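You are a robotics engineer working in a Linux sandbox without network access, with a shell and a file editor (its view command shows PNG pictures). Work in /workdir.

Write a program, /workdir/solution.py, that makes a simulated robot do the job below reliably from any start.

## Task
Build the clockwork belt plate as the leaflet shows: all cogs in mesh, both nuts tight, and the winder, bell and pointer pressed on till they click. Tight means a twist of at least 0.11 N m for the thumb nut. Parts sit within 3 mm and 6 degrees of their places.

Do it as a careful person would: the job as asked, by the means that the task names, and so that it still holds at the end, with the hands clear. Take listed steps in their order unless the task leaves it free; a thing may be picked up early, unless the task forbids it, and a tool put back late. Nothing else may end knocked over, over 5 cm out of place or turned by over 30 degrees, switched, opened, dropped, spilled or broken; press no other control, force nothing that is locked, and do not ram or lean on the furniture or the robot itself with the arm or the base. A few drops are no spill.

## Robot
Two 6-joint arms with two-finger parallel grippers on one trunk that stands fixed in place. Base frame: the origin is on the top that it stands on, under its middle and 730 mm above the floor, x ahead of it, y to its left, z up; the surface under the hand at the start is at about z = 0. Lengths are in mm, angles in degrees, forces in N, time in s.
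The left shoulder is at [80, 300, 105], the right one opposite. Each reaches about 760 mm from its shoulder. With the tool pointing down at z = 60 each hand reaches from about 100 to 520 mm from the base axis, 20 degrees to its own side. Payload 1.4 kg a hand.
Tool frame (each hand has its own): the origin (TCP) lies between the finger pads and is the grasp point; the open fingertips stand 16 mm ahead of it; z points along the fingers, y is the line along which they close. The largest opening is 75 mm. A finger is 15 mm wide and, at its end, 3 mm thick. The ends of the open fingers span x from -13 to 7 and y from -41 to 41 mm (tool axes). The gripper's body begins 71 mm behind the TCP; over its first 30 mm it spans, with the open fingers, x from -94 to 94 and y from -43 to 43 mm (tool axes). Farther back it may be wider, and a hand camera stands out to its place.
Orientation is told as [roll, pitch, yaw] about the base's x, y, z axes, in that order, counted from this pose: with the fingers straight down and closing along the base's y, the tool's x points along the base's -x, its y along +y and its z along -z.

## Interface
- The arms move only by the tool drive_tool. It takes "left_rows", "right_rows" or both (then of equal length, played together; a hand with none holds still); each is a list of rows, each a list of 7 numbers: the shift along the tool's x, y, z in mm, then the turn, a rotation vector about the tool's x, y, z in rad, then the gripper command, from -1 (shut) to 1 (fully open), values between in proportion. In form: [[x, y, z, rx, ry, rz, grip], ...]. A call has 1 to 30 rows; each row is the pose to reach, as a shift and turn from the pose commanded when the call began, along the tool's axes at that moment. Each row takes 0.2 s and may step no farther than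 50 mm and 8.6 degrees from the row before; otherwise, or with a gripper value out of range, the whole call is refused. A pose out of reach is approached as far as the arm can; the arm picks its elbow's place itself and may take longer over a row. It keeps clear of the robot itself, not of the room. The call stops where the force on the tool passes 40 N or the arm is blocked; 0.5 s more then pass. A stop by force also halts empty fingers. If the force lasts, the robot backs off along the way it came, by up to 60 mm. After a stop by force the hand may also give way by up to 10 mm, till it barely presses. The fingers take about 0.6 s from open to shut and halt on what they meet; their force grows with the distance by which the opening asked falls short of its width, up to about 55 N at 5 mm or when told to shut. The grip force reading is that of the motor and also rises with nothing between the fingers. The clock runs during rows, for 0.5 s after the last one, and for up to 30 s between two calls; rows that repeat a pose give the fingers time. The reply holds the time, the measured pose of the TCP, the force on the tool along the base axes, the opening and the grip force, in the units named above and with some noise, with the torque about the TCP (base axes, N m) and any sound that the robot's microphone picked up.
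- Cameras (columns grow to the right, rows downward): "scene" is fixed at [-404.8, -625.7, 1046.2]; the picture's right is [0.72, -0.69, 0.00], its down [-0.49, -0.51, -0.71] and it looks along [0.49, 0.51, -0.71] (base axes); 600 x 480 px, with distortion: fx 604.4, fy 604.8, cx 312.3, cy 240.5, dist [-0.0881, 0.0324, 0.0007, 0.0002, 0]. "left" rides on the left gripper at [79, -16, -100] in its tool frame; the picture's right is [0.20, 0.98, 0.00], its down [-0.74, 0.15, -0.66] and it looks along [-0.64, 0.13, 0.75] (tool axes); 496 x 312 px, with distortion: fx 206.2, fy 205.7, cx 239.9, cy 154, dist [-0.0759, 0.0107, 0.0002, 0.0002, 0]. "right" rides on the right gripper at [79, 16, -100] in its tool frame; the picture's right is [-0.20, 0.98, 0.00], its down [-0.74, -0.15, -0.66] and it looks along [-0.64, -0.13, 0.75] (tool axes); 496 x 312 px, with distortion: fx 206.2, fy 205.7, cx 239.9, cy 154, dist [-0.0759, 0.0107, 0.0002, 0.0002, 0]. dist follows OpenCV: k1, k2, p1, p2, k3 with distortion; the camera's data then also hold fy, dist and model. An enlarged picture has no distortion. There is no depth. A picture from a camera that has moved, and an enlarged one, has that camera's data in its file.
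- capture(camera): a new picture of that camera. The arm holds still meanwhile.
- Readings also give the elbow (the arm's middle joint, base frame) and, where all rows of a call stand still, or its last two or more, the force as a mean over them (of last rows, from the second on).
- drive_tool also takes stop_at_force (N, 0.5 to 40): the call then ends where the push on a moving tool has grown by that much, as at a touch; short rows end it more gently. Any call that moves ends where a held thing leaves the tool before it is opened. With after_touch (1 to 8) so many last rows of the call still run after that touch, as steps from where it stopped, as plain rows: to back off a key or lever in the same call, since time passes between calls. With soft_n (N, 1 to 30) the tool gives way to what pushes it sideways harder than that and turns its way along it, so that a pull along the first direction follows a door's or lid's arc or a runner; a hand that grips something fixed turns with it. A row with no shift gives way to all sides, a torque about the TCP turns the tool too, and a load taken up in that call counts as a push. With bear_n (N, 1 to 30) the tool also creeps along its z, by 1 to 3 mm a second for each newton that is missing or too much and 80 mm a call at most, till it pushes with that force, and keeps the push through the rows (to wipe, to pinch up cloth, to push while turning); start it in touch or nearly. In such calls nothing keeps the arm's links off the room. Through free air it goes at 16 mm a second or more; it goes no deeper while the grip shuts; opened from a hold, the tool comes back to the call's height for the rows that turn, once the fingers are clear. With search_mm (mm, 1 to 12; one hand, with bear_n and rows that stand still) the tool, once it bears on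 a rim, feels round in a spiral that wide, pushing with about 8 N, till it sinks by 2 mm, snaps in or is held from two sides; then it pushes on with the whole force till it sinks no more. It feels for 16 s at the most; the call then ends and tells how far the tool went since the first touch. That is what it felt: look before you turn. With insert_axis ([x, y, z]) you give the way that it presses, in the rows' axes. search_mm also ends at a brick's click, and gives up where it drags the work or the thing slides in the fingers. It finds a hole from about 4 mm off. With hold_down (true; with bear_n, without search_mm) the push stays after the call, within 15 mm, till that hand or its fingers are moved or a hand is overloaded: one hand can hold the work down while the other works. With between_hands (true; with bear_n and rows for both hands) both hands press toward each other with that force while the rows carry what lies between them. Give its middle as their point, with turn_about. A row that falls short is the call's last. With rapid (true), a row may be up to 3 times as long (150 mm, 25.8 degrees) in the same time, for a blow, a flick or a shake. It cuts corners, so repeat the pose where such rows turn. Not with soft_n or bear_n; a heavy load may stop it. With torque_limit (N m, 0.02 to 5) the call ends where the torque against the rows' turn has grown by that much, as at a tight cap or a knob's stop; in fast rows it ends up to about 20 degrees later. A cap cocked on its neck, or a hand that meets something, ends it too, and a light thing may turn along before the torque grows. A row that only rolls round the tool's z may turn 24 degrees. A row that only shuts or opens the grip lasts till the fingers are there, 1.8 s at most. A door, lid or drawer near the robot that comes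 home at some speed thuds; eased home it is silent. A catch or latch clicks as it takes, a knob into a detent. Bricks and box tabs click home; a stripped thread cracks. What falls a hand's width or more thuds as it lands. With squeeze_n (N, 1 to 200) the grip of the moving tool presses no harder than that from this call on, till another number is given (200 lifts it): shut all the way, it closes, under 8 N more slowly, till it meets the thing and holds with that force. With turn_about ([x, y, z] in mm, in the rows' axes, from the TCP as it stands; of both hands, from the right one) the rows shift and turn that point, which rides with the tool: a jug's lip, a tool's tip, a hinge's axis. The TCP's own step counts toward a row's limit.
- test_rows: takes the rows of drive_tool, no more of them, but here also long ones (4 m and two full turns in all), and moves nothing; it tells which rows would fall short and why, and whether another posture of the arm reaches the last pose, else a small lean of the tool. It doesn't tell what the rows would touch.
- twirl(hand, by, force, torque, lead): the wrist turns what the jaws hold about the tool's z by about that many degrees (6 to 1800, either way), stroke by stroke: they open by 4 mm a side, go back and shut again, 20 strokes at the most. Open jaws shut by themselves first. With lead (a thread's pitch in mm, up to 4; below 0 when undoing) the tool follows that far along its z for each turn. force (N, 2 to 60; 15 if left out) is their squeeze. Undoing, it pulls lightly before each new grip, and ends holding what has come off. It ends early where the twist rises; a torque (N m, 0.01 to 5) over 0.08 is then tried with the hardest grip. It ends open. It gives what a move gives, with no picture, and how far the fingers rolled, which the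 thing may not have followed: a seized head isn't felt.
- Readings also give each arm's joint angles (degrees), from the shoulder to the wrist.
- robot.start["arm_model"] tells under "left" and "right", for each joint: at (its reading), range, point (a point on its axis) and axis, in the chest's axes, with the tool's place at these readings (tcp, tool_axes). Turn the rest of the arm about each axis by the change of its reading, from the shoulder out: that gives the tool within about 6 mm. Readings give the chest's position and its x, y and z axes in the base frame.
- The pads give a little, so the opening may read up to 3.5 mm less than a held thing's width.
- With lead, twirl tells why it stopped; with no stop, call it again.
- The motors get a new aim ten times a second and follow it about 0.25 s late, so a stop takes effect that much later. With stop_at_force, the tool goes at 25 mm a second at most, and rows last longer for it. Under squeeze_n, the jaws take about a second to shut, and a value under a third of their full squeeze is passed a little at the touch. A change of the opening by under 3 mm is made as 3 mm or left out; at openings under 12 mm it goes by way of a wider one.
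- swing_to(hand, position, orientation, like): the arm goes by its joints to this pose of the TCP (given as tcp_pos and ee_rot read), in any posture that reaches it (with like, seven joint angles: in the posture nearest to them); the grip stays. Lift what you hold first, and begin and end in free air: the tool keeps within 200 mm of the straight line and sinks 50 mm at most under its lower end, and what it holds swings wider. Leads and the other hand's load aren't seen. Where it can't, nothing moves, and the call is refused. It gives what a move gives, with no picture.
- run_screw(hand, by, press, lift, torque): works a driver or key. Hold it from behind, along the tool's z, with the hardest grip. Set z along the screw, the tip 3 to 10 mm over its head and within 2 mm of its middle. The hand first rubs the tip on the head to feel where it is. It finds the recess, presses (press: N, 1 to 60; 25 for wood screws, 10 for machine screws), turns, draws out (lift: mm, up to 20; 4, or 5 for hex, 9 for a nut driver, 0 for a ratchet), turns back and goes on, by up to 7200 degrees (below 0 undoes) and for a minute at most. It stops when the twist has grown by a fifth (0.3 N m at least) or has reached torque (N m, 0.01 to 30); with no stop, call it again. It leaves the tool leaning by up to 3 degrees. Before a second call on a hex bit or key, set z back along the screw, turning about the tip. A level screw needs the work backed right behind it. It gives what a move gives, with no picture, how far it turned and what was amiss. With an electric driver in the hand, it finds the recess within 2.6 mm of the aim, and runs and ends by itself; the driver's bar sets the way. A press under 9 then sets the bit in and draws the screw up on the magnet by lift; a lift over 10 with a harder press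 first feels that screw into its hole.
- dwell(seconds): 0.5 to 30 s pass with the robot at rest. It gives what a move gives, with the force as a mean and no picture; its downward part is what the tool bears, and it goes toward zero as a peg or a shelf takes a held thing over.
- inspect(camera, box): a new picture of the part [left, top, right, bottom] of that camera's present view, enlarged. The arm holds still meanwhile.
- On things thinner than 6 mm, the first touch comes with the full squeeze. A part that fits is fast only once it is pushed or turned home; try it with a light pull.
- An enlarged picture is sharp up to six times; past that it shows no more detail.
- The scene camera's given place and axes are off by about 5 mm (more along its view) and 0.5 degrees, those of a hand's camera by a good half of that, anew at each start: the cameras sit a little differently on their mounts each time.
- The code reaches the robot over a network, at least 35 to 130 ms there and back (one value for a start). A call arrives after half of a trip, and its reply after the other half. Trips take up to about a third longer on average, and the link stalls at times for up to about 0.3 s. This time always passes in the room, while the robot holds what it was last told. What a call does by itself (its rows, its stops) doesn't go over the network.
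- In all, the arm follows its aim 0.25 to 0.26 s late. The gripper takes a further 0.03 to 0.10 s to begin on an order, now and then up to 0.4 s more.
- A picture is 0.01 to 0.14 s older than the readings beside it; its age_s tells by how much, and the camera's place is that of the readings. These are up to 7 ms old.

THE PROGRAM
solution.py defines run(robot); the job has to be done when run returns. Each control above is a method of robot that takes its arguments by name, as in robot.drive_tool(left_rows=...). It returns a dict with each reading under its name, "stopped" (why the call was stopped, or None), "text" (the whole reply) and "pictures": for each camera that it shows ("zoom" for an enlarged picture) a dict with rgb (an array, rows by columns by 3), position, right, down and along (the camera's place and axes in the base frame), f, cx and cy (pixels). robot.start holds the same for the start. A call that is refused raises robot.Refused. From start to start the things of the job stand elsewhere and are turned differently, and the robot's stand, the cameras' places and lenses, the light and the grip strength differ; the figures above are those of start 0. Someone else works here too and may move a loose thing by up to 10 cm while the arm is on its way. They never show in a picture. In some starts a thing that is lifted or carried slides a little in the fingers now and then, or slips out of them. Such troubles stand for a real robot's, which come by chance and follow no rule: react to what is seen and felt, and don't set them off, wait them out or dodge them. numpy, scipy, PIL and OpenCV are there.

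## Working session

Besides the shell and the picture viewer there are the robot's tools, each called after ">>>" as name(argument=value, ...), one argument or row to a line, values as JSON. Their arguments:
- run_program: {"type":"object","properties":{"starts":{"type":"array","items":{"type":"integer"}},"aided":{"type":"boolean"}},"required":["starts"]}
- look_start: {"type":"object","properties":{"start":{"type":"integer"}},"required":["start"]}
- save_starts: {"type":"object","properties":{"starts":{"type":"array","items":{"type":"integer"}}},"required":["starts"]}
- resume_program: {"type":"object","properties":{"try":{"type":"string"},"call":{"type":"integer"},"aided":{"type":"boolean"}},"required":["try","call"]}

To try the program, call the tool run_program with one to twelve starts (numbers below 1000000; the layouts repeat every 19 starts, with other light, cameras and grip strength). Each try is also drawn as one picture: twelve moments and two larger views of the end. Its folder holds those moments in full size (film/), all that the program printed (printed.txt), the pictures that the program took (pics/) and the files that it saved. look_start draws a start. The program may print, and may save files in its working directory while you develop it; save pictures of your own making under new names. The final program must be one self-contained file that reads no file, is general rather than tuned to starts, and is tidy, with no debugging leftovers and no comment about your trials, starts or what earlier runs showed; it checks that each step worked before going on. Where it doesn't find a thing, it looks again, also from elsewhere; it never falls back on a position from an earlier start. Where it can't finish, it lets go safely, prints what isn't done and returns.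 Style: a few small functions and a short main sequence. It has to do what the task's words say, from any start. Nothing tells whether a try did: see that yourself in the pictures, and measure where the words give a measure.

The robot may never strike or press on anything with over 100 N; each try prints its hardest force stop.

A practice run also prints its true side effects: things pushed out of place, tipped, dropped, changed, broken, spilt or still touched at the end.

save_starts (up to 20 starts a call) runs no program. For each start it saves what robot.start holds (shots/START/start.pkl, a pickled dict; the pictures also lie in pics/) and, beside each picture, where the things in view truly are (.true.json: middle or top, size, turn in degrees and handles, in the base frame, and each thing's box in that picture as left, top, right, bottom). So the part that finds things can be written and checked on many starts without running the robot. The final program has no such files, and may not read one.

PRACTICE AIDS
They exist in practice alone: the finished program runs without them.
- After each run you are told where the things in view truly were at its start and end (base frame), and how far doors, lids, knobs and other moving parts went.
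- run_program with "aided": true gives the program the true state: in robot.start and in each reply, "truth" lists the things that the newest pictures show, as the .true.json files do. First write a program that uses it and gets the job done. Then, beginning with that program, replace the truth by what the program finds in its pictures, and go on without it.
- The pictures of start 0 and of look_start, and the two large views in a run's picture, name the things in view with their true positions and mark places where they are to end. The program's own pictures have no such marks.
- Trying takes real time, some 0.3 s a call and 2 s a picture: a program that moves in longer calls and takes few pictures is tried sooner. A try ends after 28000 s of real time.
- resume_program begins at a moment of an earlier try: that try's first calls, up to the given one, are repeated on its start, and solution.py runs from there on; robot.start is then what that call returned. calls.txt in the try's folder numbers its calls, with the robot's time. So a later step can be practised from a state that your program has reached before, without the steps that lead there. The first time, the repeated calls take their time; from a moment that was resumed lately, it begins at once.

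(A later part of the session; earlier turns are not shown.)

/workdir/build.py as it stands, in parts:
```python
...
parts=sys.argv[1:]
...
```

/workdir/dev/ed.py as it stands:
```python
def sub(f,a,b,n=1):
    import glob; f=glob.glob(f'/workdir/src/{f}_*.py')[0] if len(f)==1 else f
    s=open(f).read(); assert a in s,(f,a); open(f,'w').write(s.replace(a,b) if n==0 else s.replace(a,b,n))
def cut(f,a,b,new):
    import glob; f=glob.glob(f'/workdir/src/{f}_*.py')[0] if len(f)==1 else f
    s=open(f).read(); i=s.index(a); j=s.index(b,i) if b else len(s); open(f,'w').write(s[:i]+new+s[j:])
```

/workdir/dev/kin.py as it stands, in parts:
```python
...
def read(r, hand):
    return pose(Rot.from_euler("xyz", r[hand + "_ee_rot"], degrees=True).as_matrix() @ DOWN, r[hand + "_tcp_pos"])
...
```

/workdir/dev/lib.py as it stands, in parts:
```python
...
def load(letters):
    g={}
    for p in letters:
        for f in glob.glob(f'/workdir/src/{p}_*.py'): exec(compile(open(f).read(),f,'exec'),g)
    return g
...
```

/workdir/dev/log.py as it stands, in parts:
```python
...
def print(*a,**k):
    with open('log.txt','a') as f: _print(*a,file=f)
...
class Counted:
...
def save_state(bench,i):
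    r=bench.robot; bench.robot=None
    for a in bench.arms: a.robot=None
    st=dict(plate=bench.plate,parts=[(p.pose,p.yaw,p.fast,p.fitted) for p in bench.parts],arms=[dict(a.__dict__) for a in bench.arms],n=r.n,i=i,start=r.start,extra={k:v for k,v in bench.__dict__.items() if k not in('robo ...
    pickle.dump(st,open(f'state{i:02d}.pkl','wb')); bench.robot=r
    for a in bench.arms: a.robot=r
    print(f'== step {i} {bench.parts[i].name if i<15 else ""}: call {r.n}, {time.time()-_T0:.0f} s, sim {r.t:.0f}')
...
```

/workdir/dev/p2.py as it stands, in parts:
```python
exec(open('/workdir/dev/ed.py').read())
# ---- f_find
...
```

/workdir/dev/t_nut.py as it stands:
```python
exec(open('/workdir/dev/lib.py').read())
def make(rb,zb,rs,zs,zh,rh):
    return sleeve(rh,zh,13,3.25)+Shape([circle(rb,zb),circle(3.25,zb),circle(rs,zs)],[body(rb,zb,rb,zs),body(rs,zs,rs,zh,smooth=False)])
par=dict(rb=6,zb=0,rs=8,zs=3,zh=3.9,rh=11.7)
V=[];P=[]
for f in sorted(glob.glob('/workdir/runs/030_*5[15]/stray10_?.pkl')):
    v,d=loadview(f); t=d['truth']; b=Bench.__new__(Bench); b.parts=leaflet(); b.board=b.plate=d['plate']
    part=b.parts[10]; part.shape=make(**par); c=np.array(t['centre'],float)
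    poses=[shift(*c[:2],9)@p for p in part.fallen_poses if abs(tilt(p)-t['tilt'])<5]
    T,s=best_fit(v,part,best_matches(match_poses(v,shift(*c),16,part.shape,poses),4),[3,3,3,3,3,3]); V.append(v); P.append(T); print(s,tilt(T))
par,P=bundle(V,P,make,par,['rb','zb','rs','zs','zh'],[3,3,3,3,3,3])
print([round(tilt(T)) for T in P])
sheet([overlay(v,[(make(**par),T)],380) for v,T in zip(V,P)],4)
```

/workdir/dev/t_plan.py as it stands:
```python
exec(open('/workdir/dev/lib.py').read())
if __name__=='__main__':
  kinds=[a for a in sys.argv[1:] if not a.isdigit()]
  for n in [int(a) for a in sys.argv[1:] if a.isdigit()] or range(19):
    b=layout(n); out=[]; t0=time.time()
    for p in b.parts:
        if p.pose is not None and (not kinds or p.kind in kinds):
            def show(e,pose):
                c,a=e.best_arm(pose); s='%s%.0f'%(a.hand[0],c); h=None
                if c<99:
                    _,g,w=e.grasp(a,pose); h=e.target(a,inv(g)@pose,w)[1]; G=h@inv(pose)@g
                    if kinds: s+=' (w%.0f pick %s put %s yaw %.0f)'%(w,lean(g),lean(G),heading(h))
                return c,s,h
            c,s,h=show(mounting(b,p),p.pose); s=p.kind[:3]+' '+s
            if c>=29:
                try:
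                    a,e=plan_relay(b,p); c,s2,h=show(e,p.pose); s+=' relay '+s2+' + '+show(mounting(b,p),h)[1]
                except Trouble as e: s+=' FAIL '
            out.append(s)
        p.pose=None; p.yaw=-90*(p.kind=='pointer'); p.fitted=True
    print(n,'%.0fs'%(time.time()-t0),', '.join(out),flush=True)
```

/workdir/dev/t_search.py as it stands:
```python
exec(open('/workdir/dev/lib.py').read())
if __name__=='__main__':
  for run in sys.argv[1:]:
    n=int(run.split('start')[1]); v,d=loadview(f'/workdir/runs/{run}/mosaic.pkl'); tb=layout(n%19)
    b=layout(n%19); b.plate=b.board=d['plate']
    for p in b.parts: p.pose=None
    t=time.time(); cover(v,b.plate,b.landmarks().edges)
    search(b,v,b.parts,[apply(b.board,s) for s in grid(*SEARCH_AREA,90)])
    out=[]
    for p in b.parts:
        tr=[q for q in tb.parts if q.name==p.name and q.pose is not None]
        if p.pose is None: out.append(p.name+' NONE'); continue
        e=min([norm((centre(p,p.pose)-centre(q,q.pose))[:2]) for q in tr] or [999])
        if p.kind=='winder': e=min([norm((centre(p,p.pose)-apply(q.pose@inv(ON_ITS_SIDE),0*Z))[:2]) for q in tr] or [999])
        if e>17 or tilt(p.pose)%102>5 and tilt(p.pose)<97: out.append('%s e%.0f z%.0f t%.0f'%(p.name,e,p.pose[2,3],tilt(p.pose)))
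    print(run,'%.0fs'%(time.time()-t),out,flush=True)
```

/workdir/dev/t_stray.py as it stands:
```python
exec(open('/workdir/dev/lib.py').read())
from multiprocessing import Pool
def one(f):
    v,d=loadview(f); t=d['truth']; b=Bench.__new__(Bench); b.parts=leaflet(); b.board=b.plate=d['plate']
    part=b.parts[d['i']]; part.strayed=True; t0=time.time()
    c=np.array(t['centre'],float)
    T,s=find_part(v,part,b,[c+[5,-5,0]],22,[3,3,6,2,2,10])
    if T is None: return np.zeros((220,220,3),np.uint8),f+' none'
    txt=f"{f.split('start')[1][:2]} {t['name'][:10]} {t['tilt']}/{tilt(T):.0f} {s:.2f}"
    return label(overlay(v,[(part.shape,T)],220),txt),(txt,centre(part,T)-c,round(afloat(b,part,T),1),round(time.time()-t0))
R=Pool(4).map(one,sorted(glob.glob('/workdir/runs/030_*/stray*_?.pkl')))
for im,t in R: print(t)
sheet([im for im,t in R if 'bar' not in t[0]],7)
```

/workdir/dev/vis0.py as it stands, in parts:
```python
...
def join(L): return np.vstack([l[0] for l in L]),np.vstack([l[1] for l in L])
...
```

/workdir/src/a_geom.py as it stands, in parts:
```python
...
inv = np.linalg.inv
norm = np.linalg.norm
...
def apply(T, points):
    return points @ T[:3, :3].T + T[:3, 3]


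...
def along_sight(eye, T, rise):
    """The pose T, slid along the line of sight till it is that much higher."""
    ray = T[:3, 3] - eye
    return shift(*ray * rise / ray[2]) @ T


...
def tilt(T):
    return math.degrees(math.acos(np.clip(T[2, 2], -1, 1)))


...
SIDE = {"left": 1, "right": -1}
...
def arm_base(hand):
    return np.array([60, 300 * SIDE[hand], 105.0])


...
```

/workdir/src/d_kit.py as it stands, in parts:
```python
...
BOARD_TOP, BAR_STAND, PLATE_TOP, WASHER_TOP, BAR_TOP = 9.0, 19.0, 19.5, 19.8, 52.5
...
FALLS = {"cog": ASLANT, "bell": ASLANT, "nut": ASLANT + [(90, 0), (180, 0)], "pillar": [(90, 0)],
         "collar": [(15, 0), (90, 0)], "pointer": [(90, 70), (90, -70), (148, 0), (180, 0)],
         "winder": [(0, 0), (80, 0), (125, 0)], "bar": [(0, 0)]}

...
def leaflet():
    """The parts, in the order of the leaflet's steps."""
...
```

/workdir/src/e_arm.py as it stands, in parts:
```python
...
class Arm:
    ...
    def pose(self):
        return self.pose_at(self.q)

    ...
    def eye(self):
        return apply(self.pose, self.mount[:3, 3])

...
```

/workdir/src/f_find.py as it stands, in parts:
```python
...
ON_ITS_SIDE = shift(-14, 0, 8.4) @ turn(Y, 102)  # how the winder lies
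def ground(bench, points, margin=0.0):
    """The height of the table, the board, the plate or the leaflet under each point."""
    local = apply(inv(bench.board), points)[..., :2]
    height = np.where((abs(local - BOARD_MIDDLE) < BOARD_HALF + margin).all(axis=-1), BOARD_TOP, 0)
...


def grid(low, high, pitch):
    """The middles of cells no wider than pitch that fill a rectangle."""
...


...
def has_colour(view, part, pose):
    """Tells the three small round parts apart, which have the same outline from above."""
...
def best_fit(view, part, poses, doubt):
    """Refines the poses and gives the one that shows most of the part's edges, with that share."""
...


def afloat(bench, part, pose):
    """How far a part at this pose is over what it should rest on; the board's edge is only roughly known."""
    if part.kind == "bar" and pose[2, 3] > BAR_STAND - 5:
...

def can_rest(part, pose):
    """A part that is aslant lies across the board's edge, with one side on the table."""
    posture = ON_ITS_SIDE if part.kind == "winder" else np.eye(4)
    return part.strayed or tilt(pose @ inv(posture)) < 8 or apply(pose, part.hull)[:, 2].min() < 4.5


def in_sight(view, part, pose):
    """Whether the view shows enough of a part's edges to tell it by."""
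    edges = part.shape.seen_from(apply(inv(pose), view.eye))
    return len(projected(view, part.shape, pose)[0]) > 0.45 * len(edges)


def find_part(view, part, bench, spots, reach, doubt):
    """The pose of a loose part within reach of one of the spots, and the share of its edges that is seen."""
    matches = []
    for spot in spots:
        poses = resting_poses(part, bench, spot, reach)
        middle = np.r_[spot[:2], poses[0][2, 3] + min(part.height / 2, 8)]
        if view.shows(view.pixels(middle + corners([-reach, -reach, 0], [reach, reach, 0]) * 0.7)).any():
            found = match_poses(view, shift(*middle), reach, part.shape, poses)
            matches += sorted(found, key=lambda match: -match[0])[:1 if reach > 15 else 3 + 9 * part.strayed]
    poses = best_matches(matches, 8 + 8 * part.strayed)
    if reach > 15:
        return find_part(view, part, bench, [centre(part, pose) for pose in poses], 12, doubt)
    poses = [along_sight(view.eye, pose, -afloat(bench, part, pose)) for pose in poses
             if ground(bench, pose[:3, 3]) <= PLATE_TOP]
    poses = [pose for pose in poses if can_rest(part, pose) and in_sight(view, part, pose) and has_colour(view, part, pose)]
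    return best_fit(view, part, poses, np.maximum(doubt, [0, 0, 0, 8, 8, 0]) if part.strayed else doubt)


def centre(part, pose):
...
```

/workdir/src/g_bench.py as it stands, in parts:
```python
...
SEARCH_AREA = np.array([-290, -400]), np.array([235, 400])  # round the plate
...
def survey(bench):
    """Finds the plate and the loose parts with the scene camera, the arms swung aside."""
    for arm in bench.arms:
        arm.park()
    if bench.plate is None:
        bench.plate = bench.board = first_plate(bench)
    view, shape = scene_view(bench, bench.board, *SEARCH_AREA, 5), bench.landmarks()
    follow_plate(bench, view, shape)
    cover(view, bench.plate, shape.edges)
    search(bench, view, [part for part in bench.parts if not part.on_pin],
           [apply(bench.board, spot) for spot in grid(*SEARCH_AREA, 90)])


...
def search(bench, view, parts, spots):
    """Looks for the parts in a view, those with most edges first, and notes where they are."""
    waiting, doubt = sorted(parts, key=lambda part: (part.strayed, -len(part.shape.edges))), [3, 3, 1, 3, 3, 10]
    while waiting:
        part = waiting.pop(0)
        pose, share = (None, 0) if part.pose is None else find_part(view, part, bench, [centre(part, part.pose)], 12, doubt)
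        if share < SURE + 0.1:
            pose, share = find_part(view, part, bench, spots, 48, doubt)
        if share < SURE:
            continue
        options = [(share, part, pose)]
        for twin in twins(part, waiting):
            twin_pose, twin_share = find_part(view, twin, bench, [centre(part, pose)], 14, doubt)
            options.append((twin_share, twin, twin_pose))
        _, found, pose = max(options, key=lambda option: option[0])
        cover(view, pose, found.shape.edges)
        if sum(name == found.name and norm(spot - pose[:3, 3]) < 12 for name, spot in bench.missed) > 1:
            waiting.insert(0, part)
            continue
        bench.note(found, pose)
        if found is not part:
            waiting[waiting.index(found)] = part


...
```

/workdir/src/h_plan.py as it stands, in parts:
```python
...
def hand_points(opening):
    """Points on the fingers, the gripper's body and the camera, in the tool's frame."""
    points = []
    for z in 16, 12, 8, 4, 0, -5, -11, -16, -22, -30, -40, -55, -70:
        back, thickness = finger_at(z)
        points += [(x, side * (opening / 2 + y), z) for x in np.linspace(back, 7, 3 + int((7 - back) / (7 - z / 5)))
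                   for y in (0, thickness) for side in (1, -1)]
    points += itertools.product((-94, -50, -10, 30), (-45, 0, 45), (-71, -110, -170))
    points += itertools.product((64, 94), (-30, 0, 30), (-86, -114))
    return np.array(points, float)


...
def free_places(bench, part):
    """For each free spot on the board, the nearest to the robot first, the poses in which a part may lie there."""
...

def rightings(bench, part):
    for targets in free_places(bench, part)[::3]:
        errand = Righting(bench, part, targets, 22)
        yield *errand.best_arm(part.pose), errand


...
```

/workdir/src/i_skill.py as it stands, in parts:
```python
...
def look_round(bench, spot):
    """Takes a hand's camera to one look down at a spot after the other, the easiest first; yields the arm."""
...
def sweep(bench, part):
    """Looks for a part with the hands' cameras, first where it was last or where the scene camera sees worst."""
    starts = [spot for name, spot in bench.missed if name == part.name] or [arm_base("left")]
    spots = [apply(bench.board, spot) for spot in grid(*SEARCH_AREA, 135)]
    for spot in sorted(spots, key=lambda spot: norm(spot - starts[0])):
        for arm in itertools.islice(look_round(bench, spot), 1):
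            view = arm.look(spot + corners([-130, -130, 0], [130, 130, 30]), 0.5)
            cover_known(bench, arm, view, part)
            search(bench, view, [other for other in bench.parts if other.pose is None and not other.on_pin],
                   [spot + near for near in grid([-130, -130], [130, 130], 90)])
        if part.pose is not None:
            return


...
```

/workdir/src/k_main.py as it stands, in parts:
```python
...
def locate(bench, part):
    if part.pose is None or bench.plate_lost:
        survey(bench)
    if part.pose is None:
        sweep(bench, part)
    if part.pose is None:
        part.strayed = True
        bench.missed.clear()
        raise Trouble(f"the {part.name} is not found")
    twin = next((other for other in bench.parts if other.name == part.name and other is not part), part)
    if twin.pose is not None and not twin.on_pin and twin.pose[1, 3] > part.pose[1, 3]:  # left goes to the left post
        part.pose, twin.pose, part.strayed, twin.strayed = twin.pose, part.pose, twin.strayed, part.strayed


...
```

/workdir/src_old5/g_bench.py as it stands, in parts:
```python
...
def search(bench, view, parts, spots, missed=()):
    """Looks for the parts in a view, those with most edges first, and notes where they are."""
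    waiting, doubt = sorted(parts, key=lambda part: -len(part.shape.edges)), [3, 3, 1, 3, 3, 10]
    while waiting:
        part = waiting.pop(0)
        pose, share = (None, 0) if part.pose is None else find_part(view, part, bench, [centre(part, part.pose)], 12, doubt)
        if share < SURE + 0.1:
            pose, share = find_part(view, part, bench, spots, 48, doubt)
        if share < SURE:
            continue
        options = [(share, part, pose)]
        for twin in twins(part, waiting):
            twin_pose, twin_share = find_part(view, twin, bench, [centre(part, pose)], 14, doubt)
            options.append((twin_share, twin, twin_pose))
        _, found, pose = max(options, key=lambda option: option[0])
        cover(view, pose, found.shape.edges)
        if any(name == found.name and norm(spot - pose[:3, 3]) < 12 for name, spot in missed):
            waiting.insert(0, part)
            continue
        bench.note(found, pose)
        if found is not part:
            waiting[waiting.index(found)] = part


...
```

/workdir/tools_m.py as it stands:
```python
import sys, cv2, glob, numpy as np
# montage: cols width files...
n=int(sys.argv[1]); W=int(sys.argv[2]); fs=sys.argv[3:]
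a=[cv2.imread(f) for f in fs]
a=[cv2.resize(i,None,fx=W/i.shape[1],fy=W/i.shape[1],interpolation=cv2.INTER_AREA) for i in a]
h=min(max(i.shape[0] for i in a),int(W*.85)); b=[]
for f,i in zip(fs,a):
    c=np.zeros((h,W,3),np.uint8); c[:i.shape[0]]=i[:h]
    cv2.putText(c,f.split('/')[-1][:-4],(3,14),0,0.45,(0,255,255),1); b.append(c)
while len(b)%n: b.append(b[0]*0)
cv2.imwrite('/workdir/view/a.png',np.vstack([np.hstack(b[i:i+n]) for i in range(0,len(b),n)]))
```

```bash
cd /workdir && for s in 68 69 66 63; do echo "## $s"; awk '/DROP thumb nut/{f=1} f' runs/031_start$s/log.txt | grep -h "thumb_nut\|scene thumb\|loose \[" | head -9 | cut -c1-150; done; echo; awk '/DROP black/{f=1} f' runs/031_start67/log.txt | head -42 | cut -c1-220; awk '/DROP black/{f=1} f' runs/031_start64/log.txt | head -30 | cut -c1-420
```

```text
## 68
    scene thumb nut 0.83 (array([528.5 , -78.94,  14.33]), 45.1)
    v033_loose_thumb_nut 0.66 (array([536.08, -69.45,  10.43]), 45.9)
  loose [535.97 -69.3   10.35] 0.0
    v034_loose_thumb_nut 0.67 (array([538.52, -54.17,   4.57]), 42.6)
  loose [538.82 -53.8    3.8 ] -8.540576846698546
    v035_loose_thumb_nut 0.53 (array([535.99, -68.7 ,  32.27]), 42.6)
    scene thumb nut 0.78 (array([532.45, -95.96,  26.2 ]), 44.0)
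    v037_loose_thumb_nut 0.65 (array([534.79, -94.95,  21.28]), 48.6)
  loose [535.12 -95.34  22.92] 9.01970751542428
## 69
    scene thumb nut 0.76 (array([537.6 , -67.11,  24.07]), 45.4)
    v036_loose_thumb_nut 0.57 (array([546.89, -78.61,  10.48]), 46.6)
  loose [546.81 -77.58  10.37] -3.65362920656724
    v037_loose_thumb_nut 0.58 (array([544.62, -76.01,   9.72]), 45.0)
  loose [545.02 -75.09   9.12] -1.9921339061649483
    v038_loose_thumb_nut 0.54 (array([548.17, -80.43,  22.43]), 41.7)
  loose [551.97 -81.93  19.05] 0.2728594229232435
    v039_loose_thumb_nut 0.49 (array([543.9 , -68.33,  20.83]), 44.5)
    scene thumb nut 0.77 (array([536.43, -63.46,  26.75]), 45.3)
## 66
    scene thumb nut 0.83 (array([534.85, 158.53,  14.82]), 39.9)
    v031_loose_thumb_nut 0.69 (array([527.15, 160.46,  19.98]), 47.3)
  loose [527.02 159.59  20.18] 5.078408607713165
    v032_loose_thumb_nut 0.67 (array([541.6 , 193.38,  12.35]), 39.9)
  loose [541.69 193.38  12.2 ] 0.0
    scene thumb nut 0.82 (array([534.73, 166.65,  14.93]), 39.8)
    scene thumb nut 0.85 (array([441.35, 261.44,   8.75]), 0.7)
    v035_loose_thumb_nut 0.90 (array([441.33, 260.1 ,   7.08]), 1.1)
  loose [441.15 260.21   6.85] -2.146441329681715
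## 63
    scene thumb nut 0.80 (array([ 524.27, -179.34,   14.76]), 49.8)
    v021_loose_thumb_nut 0.67 (array([ 525.21, -182.34,    9.36]), 47.2)
  loose [ 524.85 -181.76    9.33] 0.0
    v022_loose_thumb_nut 0.72 (array([ 530.02, -172.98,    7.1 ]), 44.4)
  loose [ 530.66 -173.2     6.66] -5.291454741136018
    v023_loose_thumb_nut 0.51 (array([ 526.83, -154.89,   33.62]), 42.7)
    scene thumb nut 0.81 (array([ 529.44, -182.11,   24.79]), 49.0)
    v025_loose_thumb_nut 0.58 (array([ 537.53, -179.87,    9.32]), 48.2)
  loose [ 537.91 -178.78    8.78] -13.810067130992863

DROP black pillar 0.51 [ 80.79 183.5  122.96] -> [(array([ 79.33, 169.4 ,  16.  ]), 90)]
Setback: dropped on purpose.
    v018_plate 0.75 [318.67 164.61   0.04   0.03   0.    -0.1 ] 1028
    scene black pillar 0.72 (array([412.2 , 349.67,  15.75]), 91.4)
black pillar [412.2  349.67  15.75] left inf
RELAY Errand left 91.42689705232245 11s
    v019_loose_black_pillar 0.57 (array([408.9 , 349.38,  12.38]), 89.1)
  loose [408.64 349.42  12.22] -3.7707019888502966
   gap [[-3.31 -0.49  2.52]] [-0.05 -0.86 -0.48  2.03 -0.06  0.18] [ -7.01 -10.68 147.87  -3.1   87.05  -2.97]
   gap [[-2.92 -0.49  2.23]] [ 0.17 -0.73 -0.49  1.89  0.36  0.41] [ -7.01 -10.68 147.87  -3.1   87.05  -2.97]
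   gap [[-2.96 -0.38  2.02]] [ 0.14 -0.65 -0.57  1.99  0.22 -0.04] [ -7.01 -10.68 147.87  -3.1   87.05  -2.97]
   gap [[-3.49 -0.44  1.81]] [-0.18 -0.66 -0.57  2.14 -0.35 -0.13] [ -7.01 -10.68 147.87  -3.1   87.05  -2.97]
    ! 108 drive_tool stopped in row 1 (left hand): the force on the tool passed its limit at 40 N (the readings are from after the stop); the commanded pose is now the measured one []
Setback: the left arm stopped: stopped in row 1 (left hand): the force on the tool passed its limit at 40 N (the readings are from after the stop); the commanded pose is now the measured one.
black pillar [408.64 349.42  15.99] left inf
RELAY Errand left 89.11552156918715 51s
    v020_loose_black_pillar 0.72 (array([423.88, 360.25,   2.73]), 73.1)
  loose [424.56 360.67   1.81] -13.72010186460354
   gap [[-3.01 -0.11  4.17]] [ 0.47 -0.87 -0.75  2.34  0.74 -0.67] [ -5.01  -4.17 141.99  -1.09  95.32   7.34]
    ! 116 drive_tool stopped in row 8 (left hand): the force on the tool passed its limit at 40 N (the readings are from after the stop); the commanded pose is now the measured one []
Setback: the left arm stopped: stopped in row 8 (left hand): the force on the tool passed its limit at 40 N (the readings are from after the stop); the commanded pose is now the measured one.
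black pillar [424.56 360.67  15.53] left 19.802155249668452
    v021_loose_black_pillar 0.66 (array([419.68, 353.98,  12.87]), 89.0)
  loose [419.82 354.11  12.74] -3.253230364353687
Setback: there is no way to take the black pillar.
black pillar [419.82 354.11  15.99] left inf
RELAY Errand left 89.08495212959428 14s
    v022_loose_black_pillar 0.82 (array([392.56, 353.06,  12.74]), 90.7)
  loose [391.95 353.    12.34] -4.09069153983183
Setback: there is no way to take the black pillar.
black pillar [391.95 353.    16.43] left inf
RELAY Righting left 90.90732049005021 10s
    v023_loose_black_pillar 0.63 (array([420.36, 354.79,  13.92]), 95.2)
  loose [420.17 354.74  14.84] -3.6900344566689594
    v024_loose_black_pillar 0.75 (array([420.64, 355.9 ,  12.55]), 89.2)
  loose [420.53 355.82  12.62] -3.3775107103506157
   gap [[-6.72 -1.9  -0.07]] [-0.17 -0.67 -0.57  3.01 -0.48  0.37] [ -8.49  -7.67 145.39  -3.67  85.48  -4.57]
   gap [[-2.92 -0.6   0.33]] [ 0.01 -0.33 -0.37  1.52  0.02  0.21] [ -8.49  -7.67 145.39  -3.67  85.48  -4.57]
   gap [[-3.69 -0.87 -1.28]] [-0.09 -0.14 -0.22  1.4  -0.19  0.27] [ -8.49  -7.67 145.39  -3.67  85.48  -4.57]
   gap [[-3.46 -0.99 -1.47]] [ 0.09 -0.13 -0.11  1.15  0.09  0.26] [ -8.49  -7.67 145.39  -3.67  85.48  -4.57]
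    ! 140 drive_tool stopped in row 1 (left hand): the force on the tool passed its limit at 40 N (the readings are from after the stop); the commanded pose is now the measured one []
Setback: the left arm stopped: stopped in row 1 (left hand): the force on the tool passed its limit at 40 N (the readings are from after the stop); the commanded pose is now the measured one.
DROP black pillar 0.52 [124.09 -77.45 162.16] -> [(array([120.16, -76.62,  23.  ]), 125)]
Setback: dropped on purpose.
    v017_plate 0.57 [263.33 201.1   -0.54  -0.01  -0.     0.33] 1029
    scene gold double cog 0.58 (array([286.69, 364.82,   9.39]), 0.4)
    scene single copper cog 0.23 (array([372.83, 491.61,   8.82]), 3.4)
    scene middle silver cog 0.28 (array([461.34, -66.92,  11.86]), 22.6)
    scene silver bell 0.54 (array([190.83, 526.68,   8.92]), 0.1)
    scene black pillar 0.33 (array([ 41.28, 292.03,  -0.49]), 1.4)
    scene black pillar 0.51 (array([32.49,  6.42,  7.1 ]), 92.8)
black pillar [32.49  6.42  7.1 ] left inf
Setback: there is no way to bring the black pillar within reach.
    v018_plate 0.57 [263.33 201.09  -0.54  -0.01  -0.     0.32] 1029
    scene gold double cog 0.58 (array([286.71, 364.93,   9.34]), 0.5)
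    scene single copper cog 0.22 (array([372.36, 492.12,   8.85]), 3.3)
    scene middle silver cog 0.29 (array([375.5 , 493.06,   8.77]), 4.5)
    scene silver bell 0.54 (array([190.84, 526.7 ,   8.92]), 0.2)
    scene black pillar 0.37 (array([ 41.18, 292.03,  -0.48]), 1.6)
    scene black pillar 0.59 (array([43.73, 59.84,  6.59]), 89.5)
black pillar [43.73 59.84  6.59] left inf
RELAY Righting right 89.49680546719968 8s
Setback: the right arm stopped: out of reach.
black pillar [43.73 59.84  6.59] left inf
RELAY Righting right 89.49680546719968 34s
Setback: the right arm stopped: out of reach.
black pillar [43.73 59.84  6.59] left inf
RELAY Righting right 89.49680546719968 19s
Setback: the right arm stopped: out of reach.
black pillar [43.73 59.84  6.59] left inf
RELAY Righting right 89.49680546719968 12s
Setback: the right arm stopped: out of reach.
```

```bash
cd /workdir && awk '/DROP red/{f=1} f' runs/031_start67/log.txt | grep "pointer" | head -8 | cut -c1-200; awk '/DROP red/{f=1} f' runs/031_start64/log.txt | grep "pointer" | head -12 | cut -c1-200;  python3 tools_m.py 3 520 $(awk '/DROP red/{f=1} f' runs/031_start67/log.txt | grep -o "v[0-9]*_loose_red_pointer" | head -3 | sed 's#^#runs/031_start67/#; s#$#.jpg#') runs/031_start67/v019_loose_black_pillar.jpg runs/031_start67/v021_loose_black_pillar.jpg runs/031_start64/v017_plate.jpg
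```

```text
DROP red pointer 0.53 [ 54.32  12.6  116.36] -> [(array([84.33, -6.6 , 14.  ]), 135)]
    scene red pointer 0.48 (array([399.46, 177.51,   8.98]), 11.7)
    v031_loose_red_pointer 0.50 (array([395.79, 179.14,   9.09]), 3.7)
    v032_loose_red_pointer 0.47 (array([396.66, 179.39,   9.32]), 9.3)
    v033_loose_red_pointer 0.00 None
    v034_loose_red_pointer 0.00 None
    v035_loose_red_pointer 0.00 None
    v036_loose_red_pointer 0.00 None
DROP red pointer 0.46 [ 86.97 -19.94 124.18] -> [(array([103.16, -23.62,  16.  ]), 0)]
    scene red pointer 0.54 (array([276.88, 523.71,  15.84]), 79.5)
red pointer [276.88 523.71  15.84] left 21.40824698951442
    v022_loose_red_pointer 0.44 (array([282.77, 540.55,  16.54]), 11.0)
Setback: the red pointer is not where it was.
    scene red pointer 0.51 (array([277.13, 523.85,  15.93]), 80.9)
red pointer [277.13 523.85  15.93] left 25.131857903571113
    v024_loose_red_pointer 0.40 (array([277.82, 533.89,  12.88]), 23.2)
Setback: the red pointer is not where it was.
    scene red pointer 0.50 (array([277.06, 523.81,  15.9 ]), 80.3)
    scene red pointer 0.00 None
    v029_loose_red_pointer 0.65 (array([354.4 , 180.13,   9.22]), 4.5)
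```

View /workdir/view/a.png

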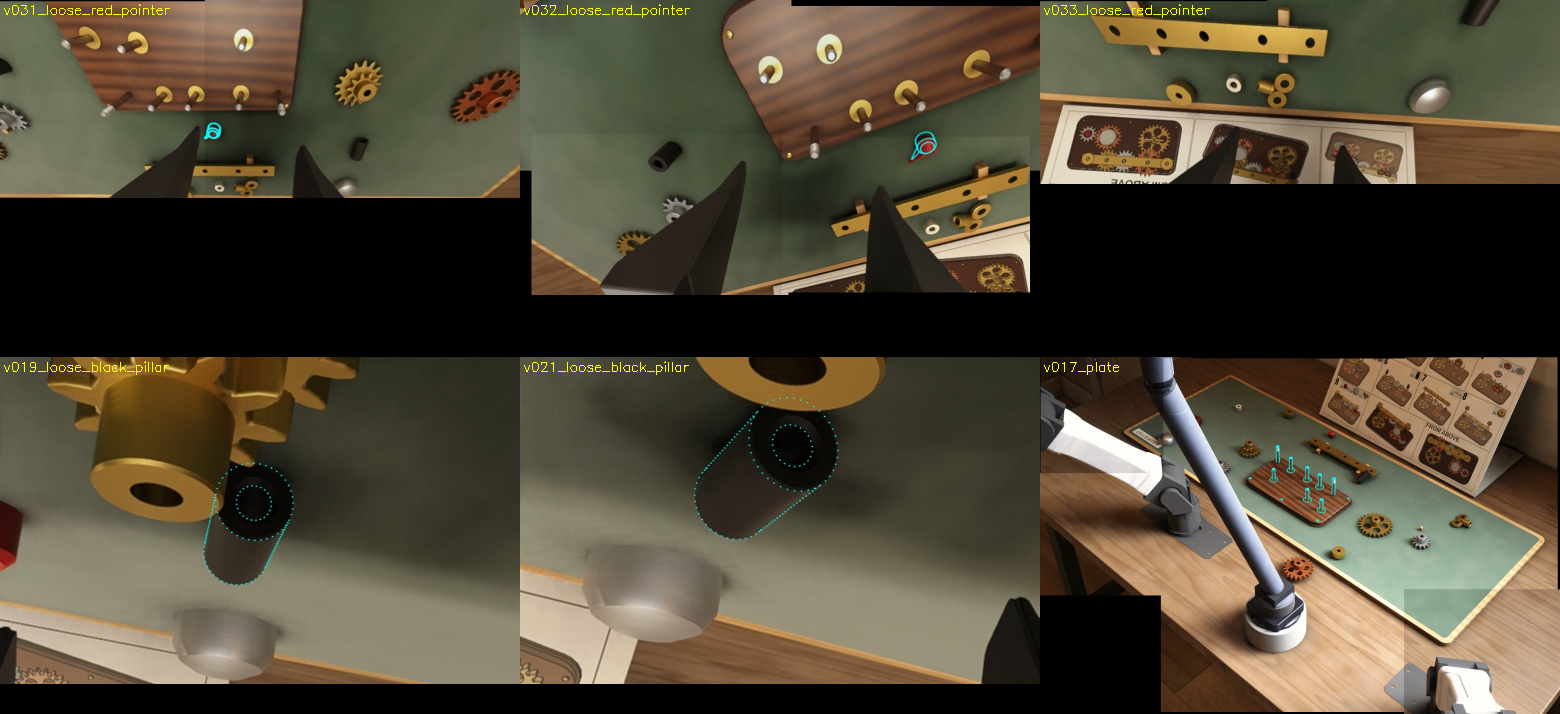

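```bash
cd /workdir && cat > /tmp/e5.py <<'E'
exec(open('/workdir/dev/ed.py').read())
sub('d','''"pointer": [(90, 70), (90, -70), (148, 0), (180, 0)],
         "winder": [(0, 0), (80, 0), (125, 0)], "bar": [(0, 0)]}''','''"winder": [(0, 0), (80, 0), (125, 0)], "bar": [(0, 0)],
         "pointer": [(90, 70), (90, -70), (148, 0), (180, 0), *((135, spin) for spin in range(30, 360, 60))]}''')
cut('f','def can_rest','def in_sight','''def can_rest(bench, part, pose):
    """A part isn't in the robot's feet or on the leaflet; if aslant, it has fallen or lies across the board's edge."""
    spot = centre(part, pose)
    x, y, _ = apply(inv(bench.board), spot)
    if min(norm((spot - foot)[:2]) for foot in (0, *map(arm_base, SIDE))) < 85 or ground(bench, spot) > PLATE_TOP:
        return False
    posture = ON_ITS_SIDE if part.kind == "winder" else np.eye(4)
    if tilt(pose @ inv(posture)) < 8:
        return True
    return x < 195 or abs(y) > 230 if part.strayed else apply(pose, part.hull)[:, 2].min() < 4.5


''')
cut('f','''    poses = [along_sight(view.eye, pose, -afloat''','''    return best_fit(view, part, poses, np.max''','''    poses = [along_sight(view.eye, pose, -afloat(bench, part, pose)) for pose in poses
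             if ground(bench, pose[:3, 3]) <= PLATE_TOP]
    poses = [pose for pose in poses
             if can_rest(bench, part, pose) and in_sight(view, part, pose) and has_colour(view, part, pose)]
''')
sub('f',''' < 85 or ground(bench, spot) > PLATE_TOP:''',''' < 85:''')
sub('f','''"""A part isn't in the robot's feet or on the leaflet; if aslant, it has fallen or lies across the board's edge."""''','''"""A part is clear of the robot's feet; if aslant, it lies across the board's edge, or fell short of the leaflet."""''')
sub('g','''[part for part in bench.parts if not part.on_pin],''','''[part for part in bench.parts if not (part.on_pin or part.strayed)],''')
sub('g','''key=lambda part: (part.strayed, -len(part.shape.edges)))''','''key=lambda part: -len(part.shape.edges))''')
sub('h','''def rightings(bench, part):
    for targets in free_places(bench, part)[::3]:''','''def rightings(bench, part):
    """The same for a part that has fallen over, and that may have to be turned more than once."""
    for targets in free_places(bench, part)[::3] if part.strayed and tilt(part.pose) > 25 else ():''')
cut('i','''    starts = [spot for name''','''        for arm in itertools.islice(look_round(bench, spot), 1):''','''    last = [spot * [1, 1, 0] for name, spot in bench.missed if name == part.name][:1]
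    spots = last + [apply(bench.board, spot) for spot in grid(*SEARCH_AREA, 135)]
    for spot in sorted(spots, key=lambda spot: norm(spot - (last[0] if last else arm_base("left")))):
''')
sub('k','''    if part.pose is None or bench.plate_lost:''','''    if bench.plate_lost or part.pose is None and not part.strayed:''')
sub('h','''    points += itertools.product((64, 94), (-30, 0, 30), (-86, -114))''','''    points += itertools.product((64, 94), (-30, -15, 0, 15, 30), (-86, -100, -114))''')
E
python3 /tmp/e5.py; sed -i 's/if abs(tilt(p)/if abs(tilt(p)/' dev/t_nut.py
cat > dev/m1.py <<'E'
_install=install; _run=run; _B=[]
def install(bench,part):
    save_state(bench,bench.parts.index(part)); _B[:]=[bench]
    try: _install(bench,part)
    except Trouble:
        import traceback; print('FAILED',part.name,traceback.format_exc()[-600:]); raise
def run(robot):
    _run(Counted(robot)); bench=_B[0]; save_state(bench,15)
    _print('fitted',''.join('%x'%p.setbacks if p.fitted else 'X' for p in bench.parts))
E
python3 build.py src/*.py dev/log.py dev/m1.py; python3 dev/undef.py; python3 dev/t_stray.py | grep -v "bar\|silv\|gold\|copp\|middle" | cut -c1-40 | paste - - - ; (python3 dev/t_plan.py 0 2 5 8 13 > /tmp/p1.txt &); python3 dev/t_search.py 026_start21 026_start27 029_start42; sleep 20; cat /tmp/p1.txt
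```

```text
unused ['load_state', 'truth']
('48 black pill 90/89 0.72', array([-5.8	('48 black pill 90/90 0.85', array([-1.0	('49 single cop 18/17 0.84', array([-3.8
('49 single cop 18/17 0.86', array([-2.7	('50 thumb nut 48/48 0.78', array([ 2.9 	('50 thumb nut 48/48 0.74', array([ 4.77
('50 red pointe 148/150 0.88', array([ 8	('50 red pointe 148/149 0.86', array([ 7	('50 black pill 90/93 0.79', array([ 8.6
('50 black pill 90/89 0.42', array([ 5.2	('51 thumb nut 90/90 0.58', array([-4.92	('51 thumb nut 90/46 0.60', array([ 3.8 
('51 butterfly  97/95 0.81', array([-5.5	('51 butterfly  97/87 0.69', array([-5.3	('55 thumb nut 180/177 0.85', array([-2.
('55 thumb nut 180/177 0.76', array([-0.	('55 red pointe 148/149 0.71', array([-7	('55 red pointe 148/148 0.77', array([-7
('58 red pointe 88/6 0.60', array([ 1.36	('58 red pointe 88/89 0.63', array([-0.5	('59 red pointe 148/147 0.78', array([ 0
('59 red pointe 148/148 0.76', array([ 0	('59 black pill 90/90 0.68', array([ 8.5	('59 black pill 90/93 0.49', array([ 5.7
026_start21 53s ['cream collar e247 z9 t2', 'copper double cog NONE', 'middle silver cog e7 z6 t16', 'black pillar NONE']
026_start27 47s ['gold double cog NONE', 'middle silver cog e19 z9 t1', 'single copper cog e21 z9 t1', 'black pillar e20 z9 t2', 'bridge bar e18 z19 t1', 'thumb nut e19 z9 t2', 'silver bell NONE', 'red pointer e18 z9 t1']
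029_start42 42s ['copper double cog e546 z9 t1', 'single copper cog e560 z10 t2']
0 5s col l7, cog r8, cog r12, cog l6, cog l5, cog l4, cog r4, pil l5, pil l10, bar l13, nut l7, nut r8, bel l5, poi r9
2 5s col l6, cog l4, cog l5, cog l4, cog l4, cog l6, cog l4, pil l5, pil l5, bar l15, nut l6, nut l7, win l18, bel l5, poi l11
5 15s col l6, cog l20, cog l4, cog l4, cog l6, cog l4, cog l4, pil l11, pil r13, bar l13, nut l6, nut r14, win linf relay r6 + l24, bel l4, poi r6
8 6s col r9, cog r8, cog l6, cog l8, cog l5, cog l4, cog r5, pil l5, pil r6, bar l13, nut l4, nut r11, win r26, bel l5, poi r11
13 15s col l12, cog r4, cog r4, cog r4, cog r4, cog r12, cog r4, pil r6, pil r5, bar r14, nut r10, nut r8, win linf relay r6 + l23, bel r6, poi r9
```

```bash
cd /workdir && sed 's#/workdir/src/#/workdir/src_old5/#' dev/lib.py > /tmp/lib5.py && sed 's#/workdir/dev/lib.py#/tmp/lib5.py#' dev/t_search.py > /tmp/ts5.py; (python3 /tmp/ts5.py 026_start21 029_start42 > /tmp/o1.txt &) ; python3 /tmp/ts5.py 026_start27; sleep 45; cat /tmp/o1.txt; grep -h "scene\|Setback" runs/029_start42/log.txt | head -24 | cut -c1-120
```

```text
026_start27 47s ['gold double cog NONE', 'middle silver cog e19 z9 t1', 'single copper cog e21 z9 t1', 'black pillar e20 z9 t2', 'bridge bar e18 z19 t1', 'thumb nut e19 z9 t2', 'silver bell NONE', 'red pointer e18 z9 t1']
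026_start21 53s ['cream collar e246 z9 t2', 'copper double cog NONE', 'middle silver cog e8 z6 t16', 'black pillar NONE']
    scene gold double cog 0.77 (array([344.01, 210.75,   8.46]), 1.2)
    scene large gold cog 0.93 (array([ 345.31, -129.1 ,    9.86]), 1.0)
    scene butterfly winder 0.76 (array([470.52, -57.7 ,  17.7 ]), 102.3)
    scene copper double cog 0.92 (array([ 293.79, -249.43,    9.51]), 0.8)
    scene copper double cog 0.90 (array([338.29, 299.5 ,   8.71]), 0.6)
    scene middle silver cog 0.92 (array([263.92, 215.33,   8.89]), 2.0)
    scene bridge bar 0.98 (array([454.7 ,  46.36,  19.06]), 1.4)
    scene small silver cog 0.83 (array([ 176.55, -162.85,   -0.17]), 1.2)
    scene silver bell 0.75 (array([500.23, 311.2 ,   9.43]), 0.4)
    scene thumb nut 0.90 (array([493.53, 164.52,   8.72]), 1.1)
    scene thumb nut 0.87 (array([513.37, -74.33,   8.8 ]), 0.7)
    scene red pointer 0.88 (array([ 442.35, -282.95,    9.07]), 1.1)
    scene cream collar 0.97 (array([298.43, 382.71,   8.73]), 0.4)
    scene black pillar 0.90 (array([385.51, 368.19,   8.47]), 0.1)
    scene black pillar 0.83 (array([ 484.98, -213.76,    8.38]), 0.4)
```

```bash
cd /workdir && grep -h -A2 "loose_copper_double" runs/026_*/log.txt runs/030_*/log.txt | grep -v "^--" | grep "loose_" | sed 's/(array(\[//; s/\])//' | awk '{print $1,$2,$5}' | cut -c12- | paste - - | head -40
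```

```text
copper_double_cog 0.82 -1.92,	single_copper_cog 0.92 7.95,
copper_double_cog 0.87 11.6	single_copper_cog 0.61 14.8
copper_double_cog 0.90 1.19,	copper_double_cog 0.94 1.08,
single_copper_cog 0.90 10.7	copper_double_cog 0.94 10.6
single_copper_cog 0.85 ,	copper_double_cog 0.89 12.03,
single_copper_cog 0.87 0.63,	copper_double_cog 0.92 7.73,
single_copper_cog 0.83 17.45,	copper_double_cog 0.91 2.77,
single_copper_cog 0.89 53.99,	copper_double_cog 0.83 8.43,
single_copper_cog 0.79 16.63,	copper_double_cog 0.90 -98.36,
single_copper_cog 0.84 ,	copper_double_cog 0.85 11.74,
single_copper_cog 0.81 19.38,	copper_double_cog 0.94 ,
single_copper_cog 0.93 17.16,	copper_double_cog 0.95 7.97,
single_copper_cog 0.92 17.37,	copper_double_cog 0.89 9.07,
single_copper_cog 0.86 18.66,	copper_double_cog 0.95 7.77,
single_copper_cog 0.93 17.21,	copper_double_cog 0.81 ,
single_copper_cog 0.76 -413.19,	copper_double_cog 0.89 7.76,
single_copper_cog 0.77 -101.26,	copper_double_cog 0.92 -214.48,
single_copper_cog 0.81 17.41,	copper_double_cog 0.90 10.63,
single_copper_cog 0.80 19.32,	copper_double_cog 0.80 -0.44,
copper_double_cog 0.79 -1.19,	copper_double_cog 0.90 12.69,
single_copper_cog 0.72 16.71,	copper_double_cog 0.05 8.59,
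copper_double_cog 0.93 1.17,	single_copper_cog 0.90 ,
```

```bash
cd /workdir && cat > /tmp/tw.py <<'E'
import glob,re
for f in sorted(glob.glob('/workdir/runs/026_*/log.txt')+glob.glob('/workdir/runs/030_*/log.txt')):
    L=open(f).read().split('\n')
    for a,b in zip(L,L[1:]):
        m=[re.search(r'loose_(\w+copper\w*|copper\w+|gold_double_cog|middle_silver_cog) ([\d.]+) \(array\(\[(.*?)\]\), ([\d.]+)',x) for x in(a,b)]
        if all(m) and m[0][1]!=m[1][1]:
            v=[(x[1][:8],float(x[2]),float(x[3].split(',')[2]),x[4]) for x in m]
            print(f[14:25],v)
E
python3 /tmp/tw.py
```

```text
026_start19 [('copper_d', 0.82, -1.92, '0.8'), ('single_c', 0.92, 7.95, '0.9')]
026_start19 [('copper_d', 0.87, 11.6, '0.4'), ('single_c', 0.61, 14.8, '3.8')]
026_start19 [('gold_dou', 0.89, 5.14, '1.1'), ('middle_s', 0.66, 5.04, '0.7')]
026_start21 [('copper_d', 0.94, 1.08, '0.1'), ('single_c', 0.9, 10.7, '0.4')]
026_start21 [('gold_dou', 0.87, 6.85, '0.5'), ('middle_s', 0.63, 6.93, '0.5')]
026_start22 [('copper_d', 0.94, 10.6, '0.6'), ('single_c', 0.85, 20.34, '0.7')]
026_start22 [('gold_dou', 0.81, 3.21, '14.5'), ('middle_s', 0.59, 3.2, '14.5')]
026_start24 [('copper_d', 0.89, 12.03, '0.5'), ('single_c', 0.87, 19.95, '2.1')]
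026_start24 [('gold_dou', 0.79, 7.8, '0.8'), ('middle_s', 0.63, 7.64, '0.7')]
026_start25 [('copper_d', 0.92, 7.73, '0.7'), ('single_c', 0.83, 17.45, '0.6')]
026_start25 [('gold_dou', 0.8, 11.14, '0.3'), ('middle_s', 0.53, 10.67, '0.2')]
026_start26 [('copper_d', 0.91, 2.77, '0.2'), ('single_c', 0.89, 10.59, '2.3')]
026_start26 [('copper_d', 0.83, 8.43, '17.6'), ('single_c', 0.79, 16.63, '19.3')]
026_start26 [('gold_dou', 0.78, 9.35, '0.8'), ('middle_s', 0.6, 9.6, '0.9')]
026_start27 [('copper_d', 0.9, 12.56, '0.2'), ('single_c', 0.84, 21.78, '0.9')]
026_start27 [('gold_dou', 0.7, 4.83, '16.9'), ('middle_s', 0.59, 4.88, '17.8')]
026_start27 [('gold_dou', 0.7, 4.69, '16.6'), ('middle_s', 0.62, 8.08, '10.0')]
026_start27 [('gold_dou', 0.69, 4.6, '16.8'), ('middle_s', 0.61, 7.0, '11.0')]
026_start27 [('middle_s', 0.88, 7.85, '1.7'), ('gold_dou', 0.47, 7.22, '1.4')]
026_start29 [('copper_d', 0.85, 11.74, '20.8'), ('single_c', 0.81, 19.38, '21.2')]
026_start29 [('gold_dou', 0.86, 6.17, '0.9'), ('middle_s', 0.66, 6.19, '0.9')]
026_start31 [('copper_d', 0.94, 8.05, '1.4'), ('single_c', 0.93, 17.16, '1.3')]
026_start31 [('copper_d', 0.95, 7.97, '1.3'), ('single_c', 0.92, 17.37, '1.1')]
026_start31 [('copper_d', 0.89, 9.07, '1.9'), ('single_c', 0.86, 18.66, '1.3')]
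026_start31 [('copper_d', 0.95, 7.77, '1.4'), ('single_c', 0.93, 17.21, '1.2')]
026_start31 [('gold_dou', 0.69, 2.93, '13.5'), ('middle_s', 0.59, 3.52, '14.1')]
026_start32 [('copper_d', 0.81, 6.53, '20.4'), ('single_c', 0.76, 14.73, '20.4')]
026_start32 [('gold_dou', 0.78, 1.46, '0.8'), ('middle_s', 0.54, 1.5, '0.8')]
026_start33 [('copper_d', 0.89, 7.76, '0.5'), ('single_c', 0.77, 16.57, '0.6')]
026_start33 [('gold_dou', 0.78, 7.9, '0.8'), ('middle_s', 0.55, 8.24, '1.0')]
026_start34 [('copper_d', 0.92, 7.68, '1.0'), ('single_c', 0.81, 17.41, '1.0')]
026_start34 [('gold_dou', 0.74, 11.34, '0.5'), ('middle_s', 0.45, 10.96, '0.7')]
030_start48 [('gold_dou', 0.87, 6.57, '0.8'), ('middle_s', 0.66, 6.5, '0.6')]
030_start48 [('middle_s', 0.88, -0.48, '1.2'), ('gold_dou', 0.52, -1.28, '0.8')]
030_start49 [('copper_d', 0.9, 10.63, '0.4'), ('single_c', 0.8, 19.32, '1.0')]
030_start49 [('single_c', 0.88, 9.18, '0.9'), ('copper_d', 0.8, -0.44, '1.0')]
030_start50 [('middle_s', 0.82, 8.02, '1.2'), ('gold_dou', 0.51, 7.72, '1.2')]
030_start51 [('middle_s', 0.83, 11.72, '0.7'), ('gold_dou', 0.5, 10.4, '0.6')]
030_start52 [('gold_dou', 0.87, 6.15, '1.1'), ('middle_s', 0.56, 5.74, '0.9')]
030_start53 [('gold_dou', 0.82, 6.6, '1.0'), ('middle_s', 0.35, 14.25, '1.4')]
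030_start53 [('middle_s', 0.84, 3.17, '0.4'), ('gold_dou', 0.5, 3.15, '0.6')]
030_start54 [('single_c', 0.92, 8.7, '1.4'), ('copper_d', 0.79, -1.19, '1.4')]
030_start55 [('copper_d', 0.9, 12.69, '0.6'), ('single_c', 0.72, 16.71, '3.7')]
030_start56 [('middle_s', 0.83, 7.65, '0.7'), ('gold_dou', 0.48, 6.74, '0.7')]
030_start57 [('gold_dou', 0.86, 5.44, '0.8'), ('middle_s', 0.67, 5.39, '0.5')]
030_start57 [('middle_s', 0.94, -0.51, '0.9'), ('gold_dou', 0.52, -1.53, '0.2')]
030_start58 [('single_c', 0.04, 8.93, '0.1'), ('copper_d', 0.05, 8.59, '0.3')]
030_start59 [('middle_s', 0.89, 6.27, '16.5'), ('gold_dou', 0.49, 5.41, '16.5')]
030_start59 [('copper_d', 0.93, 1.17, '0.4'), ('single_c', 0.9, 10.57, '0.5')]
```

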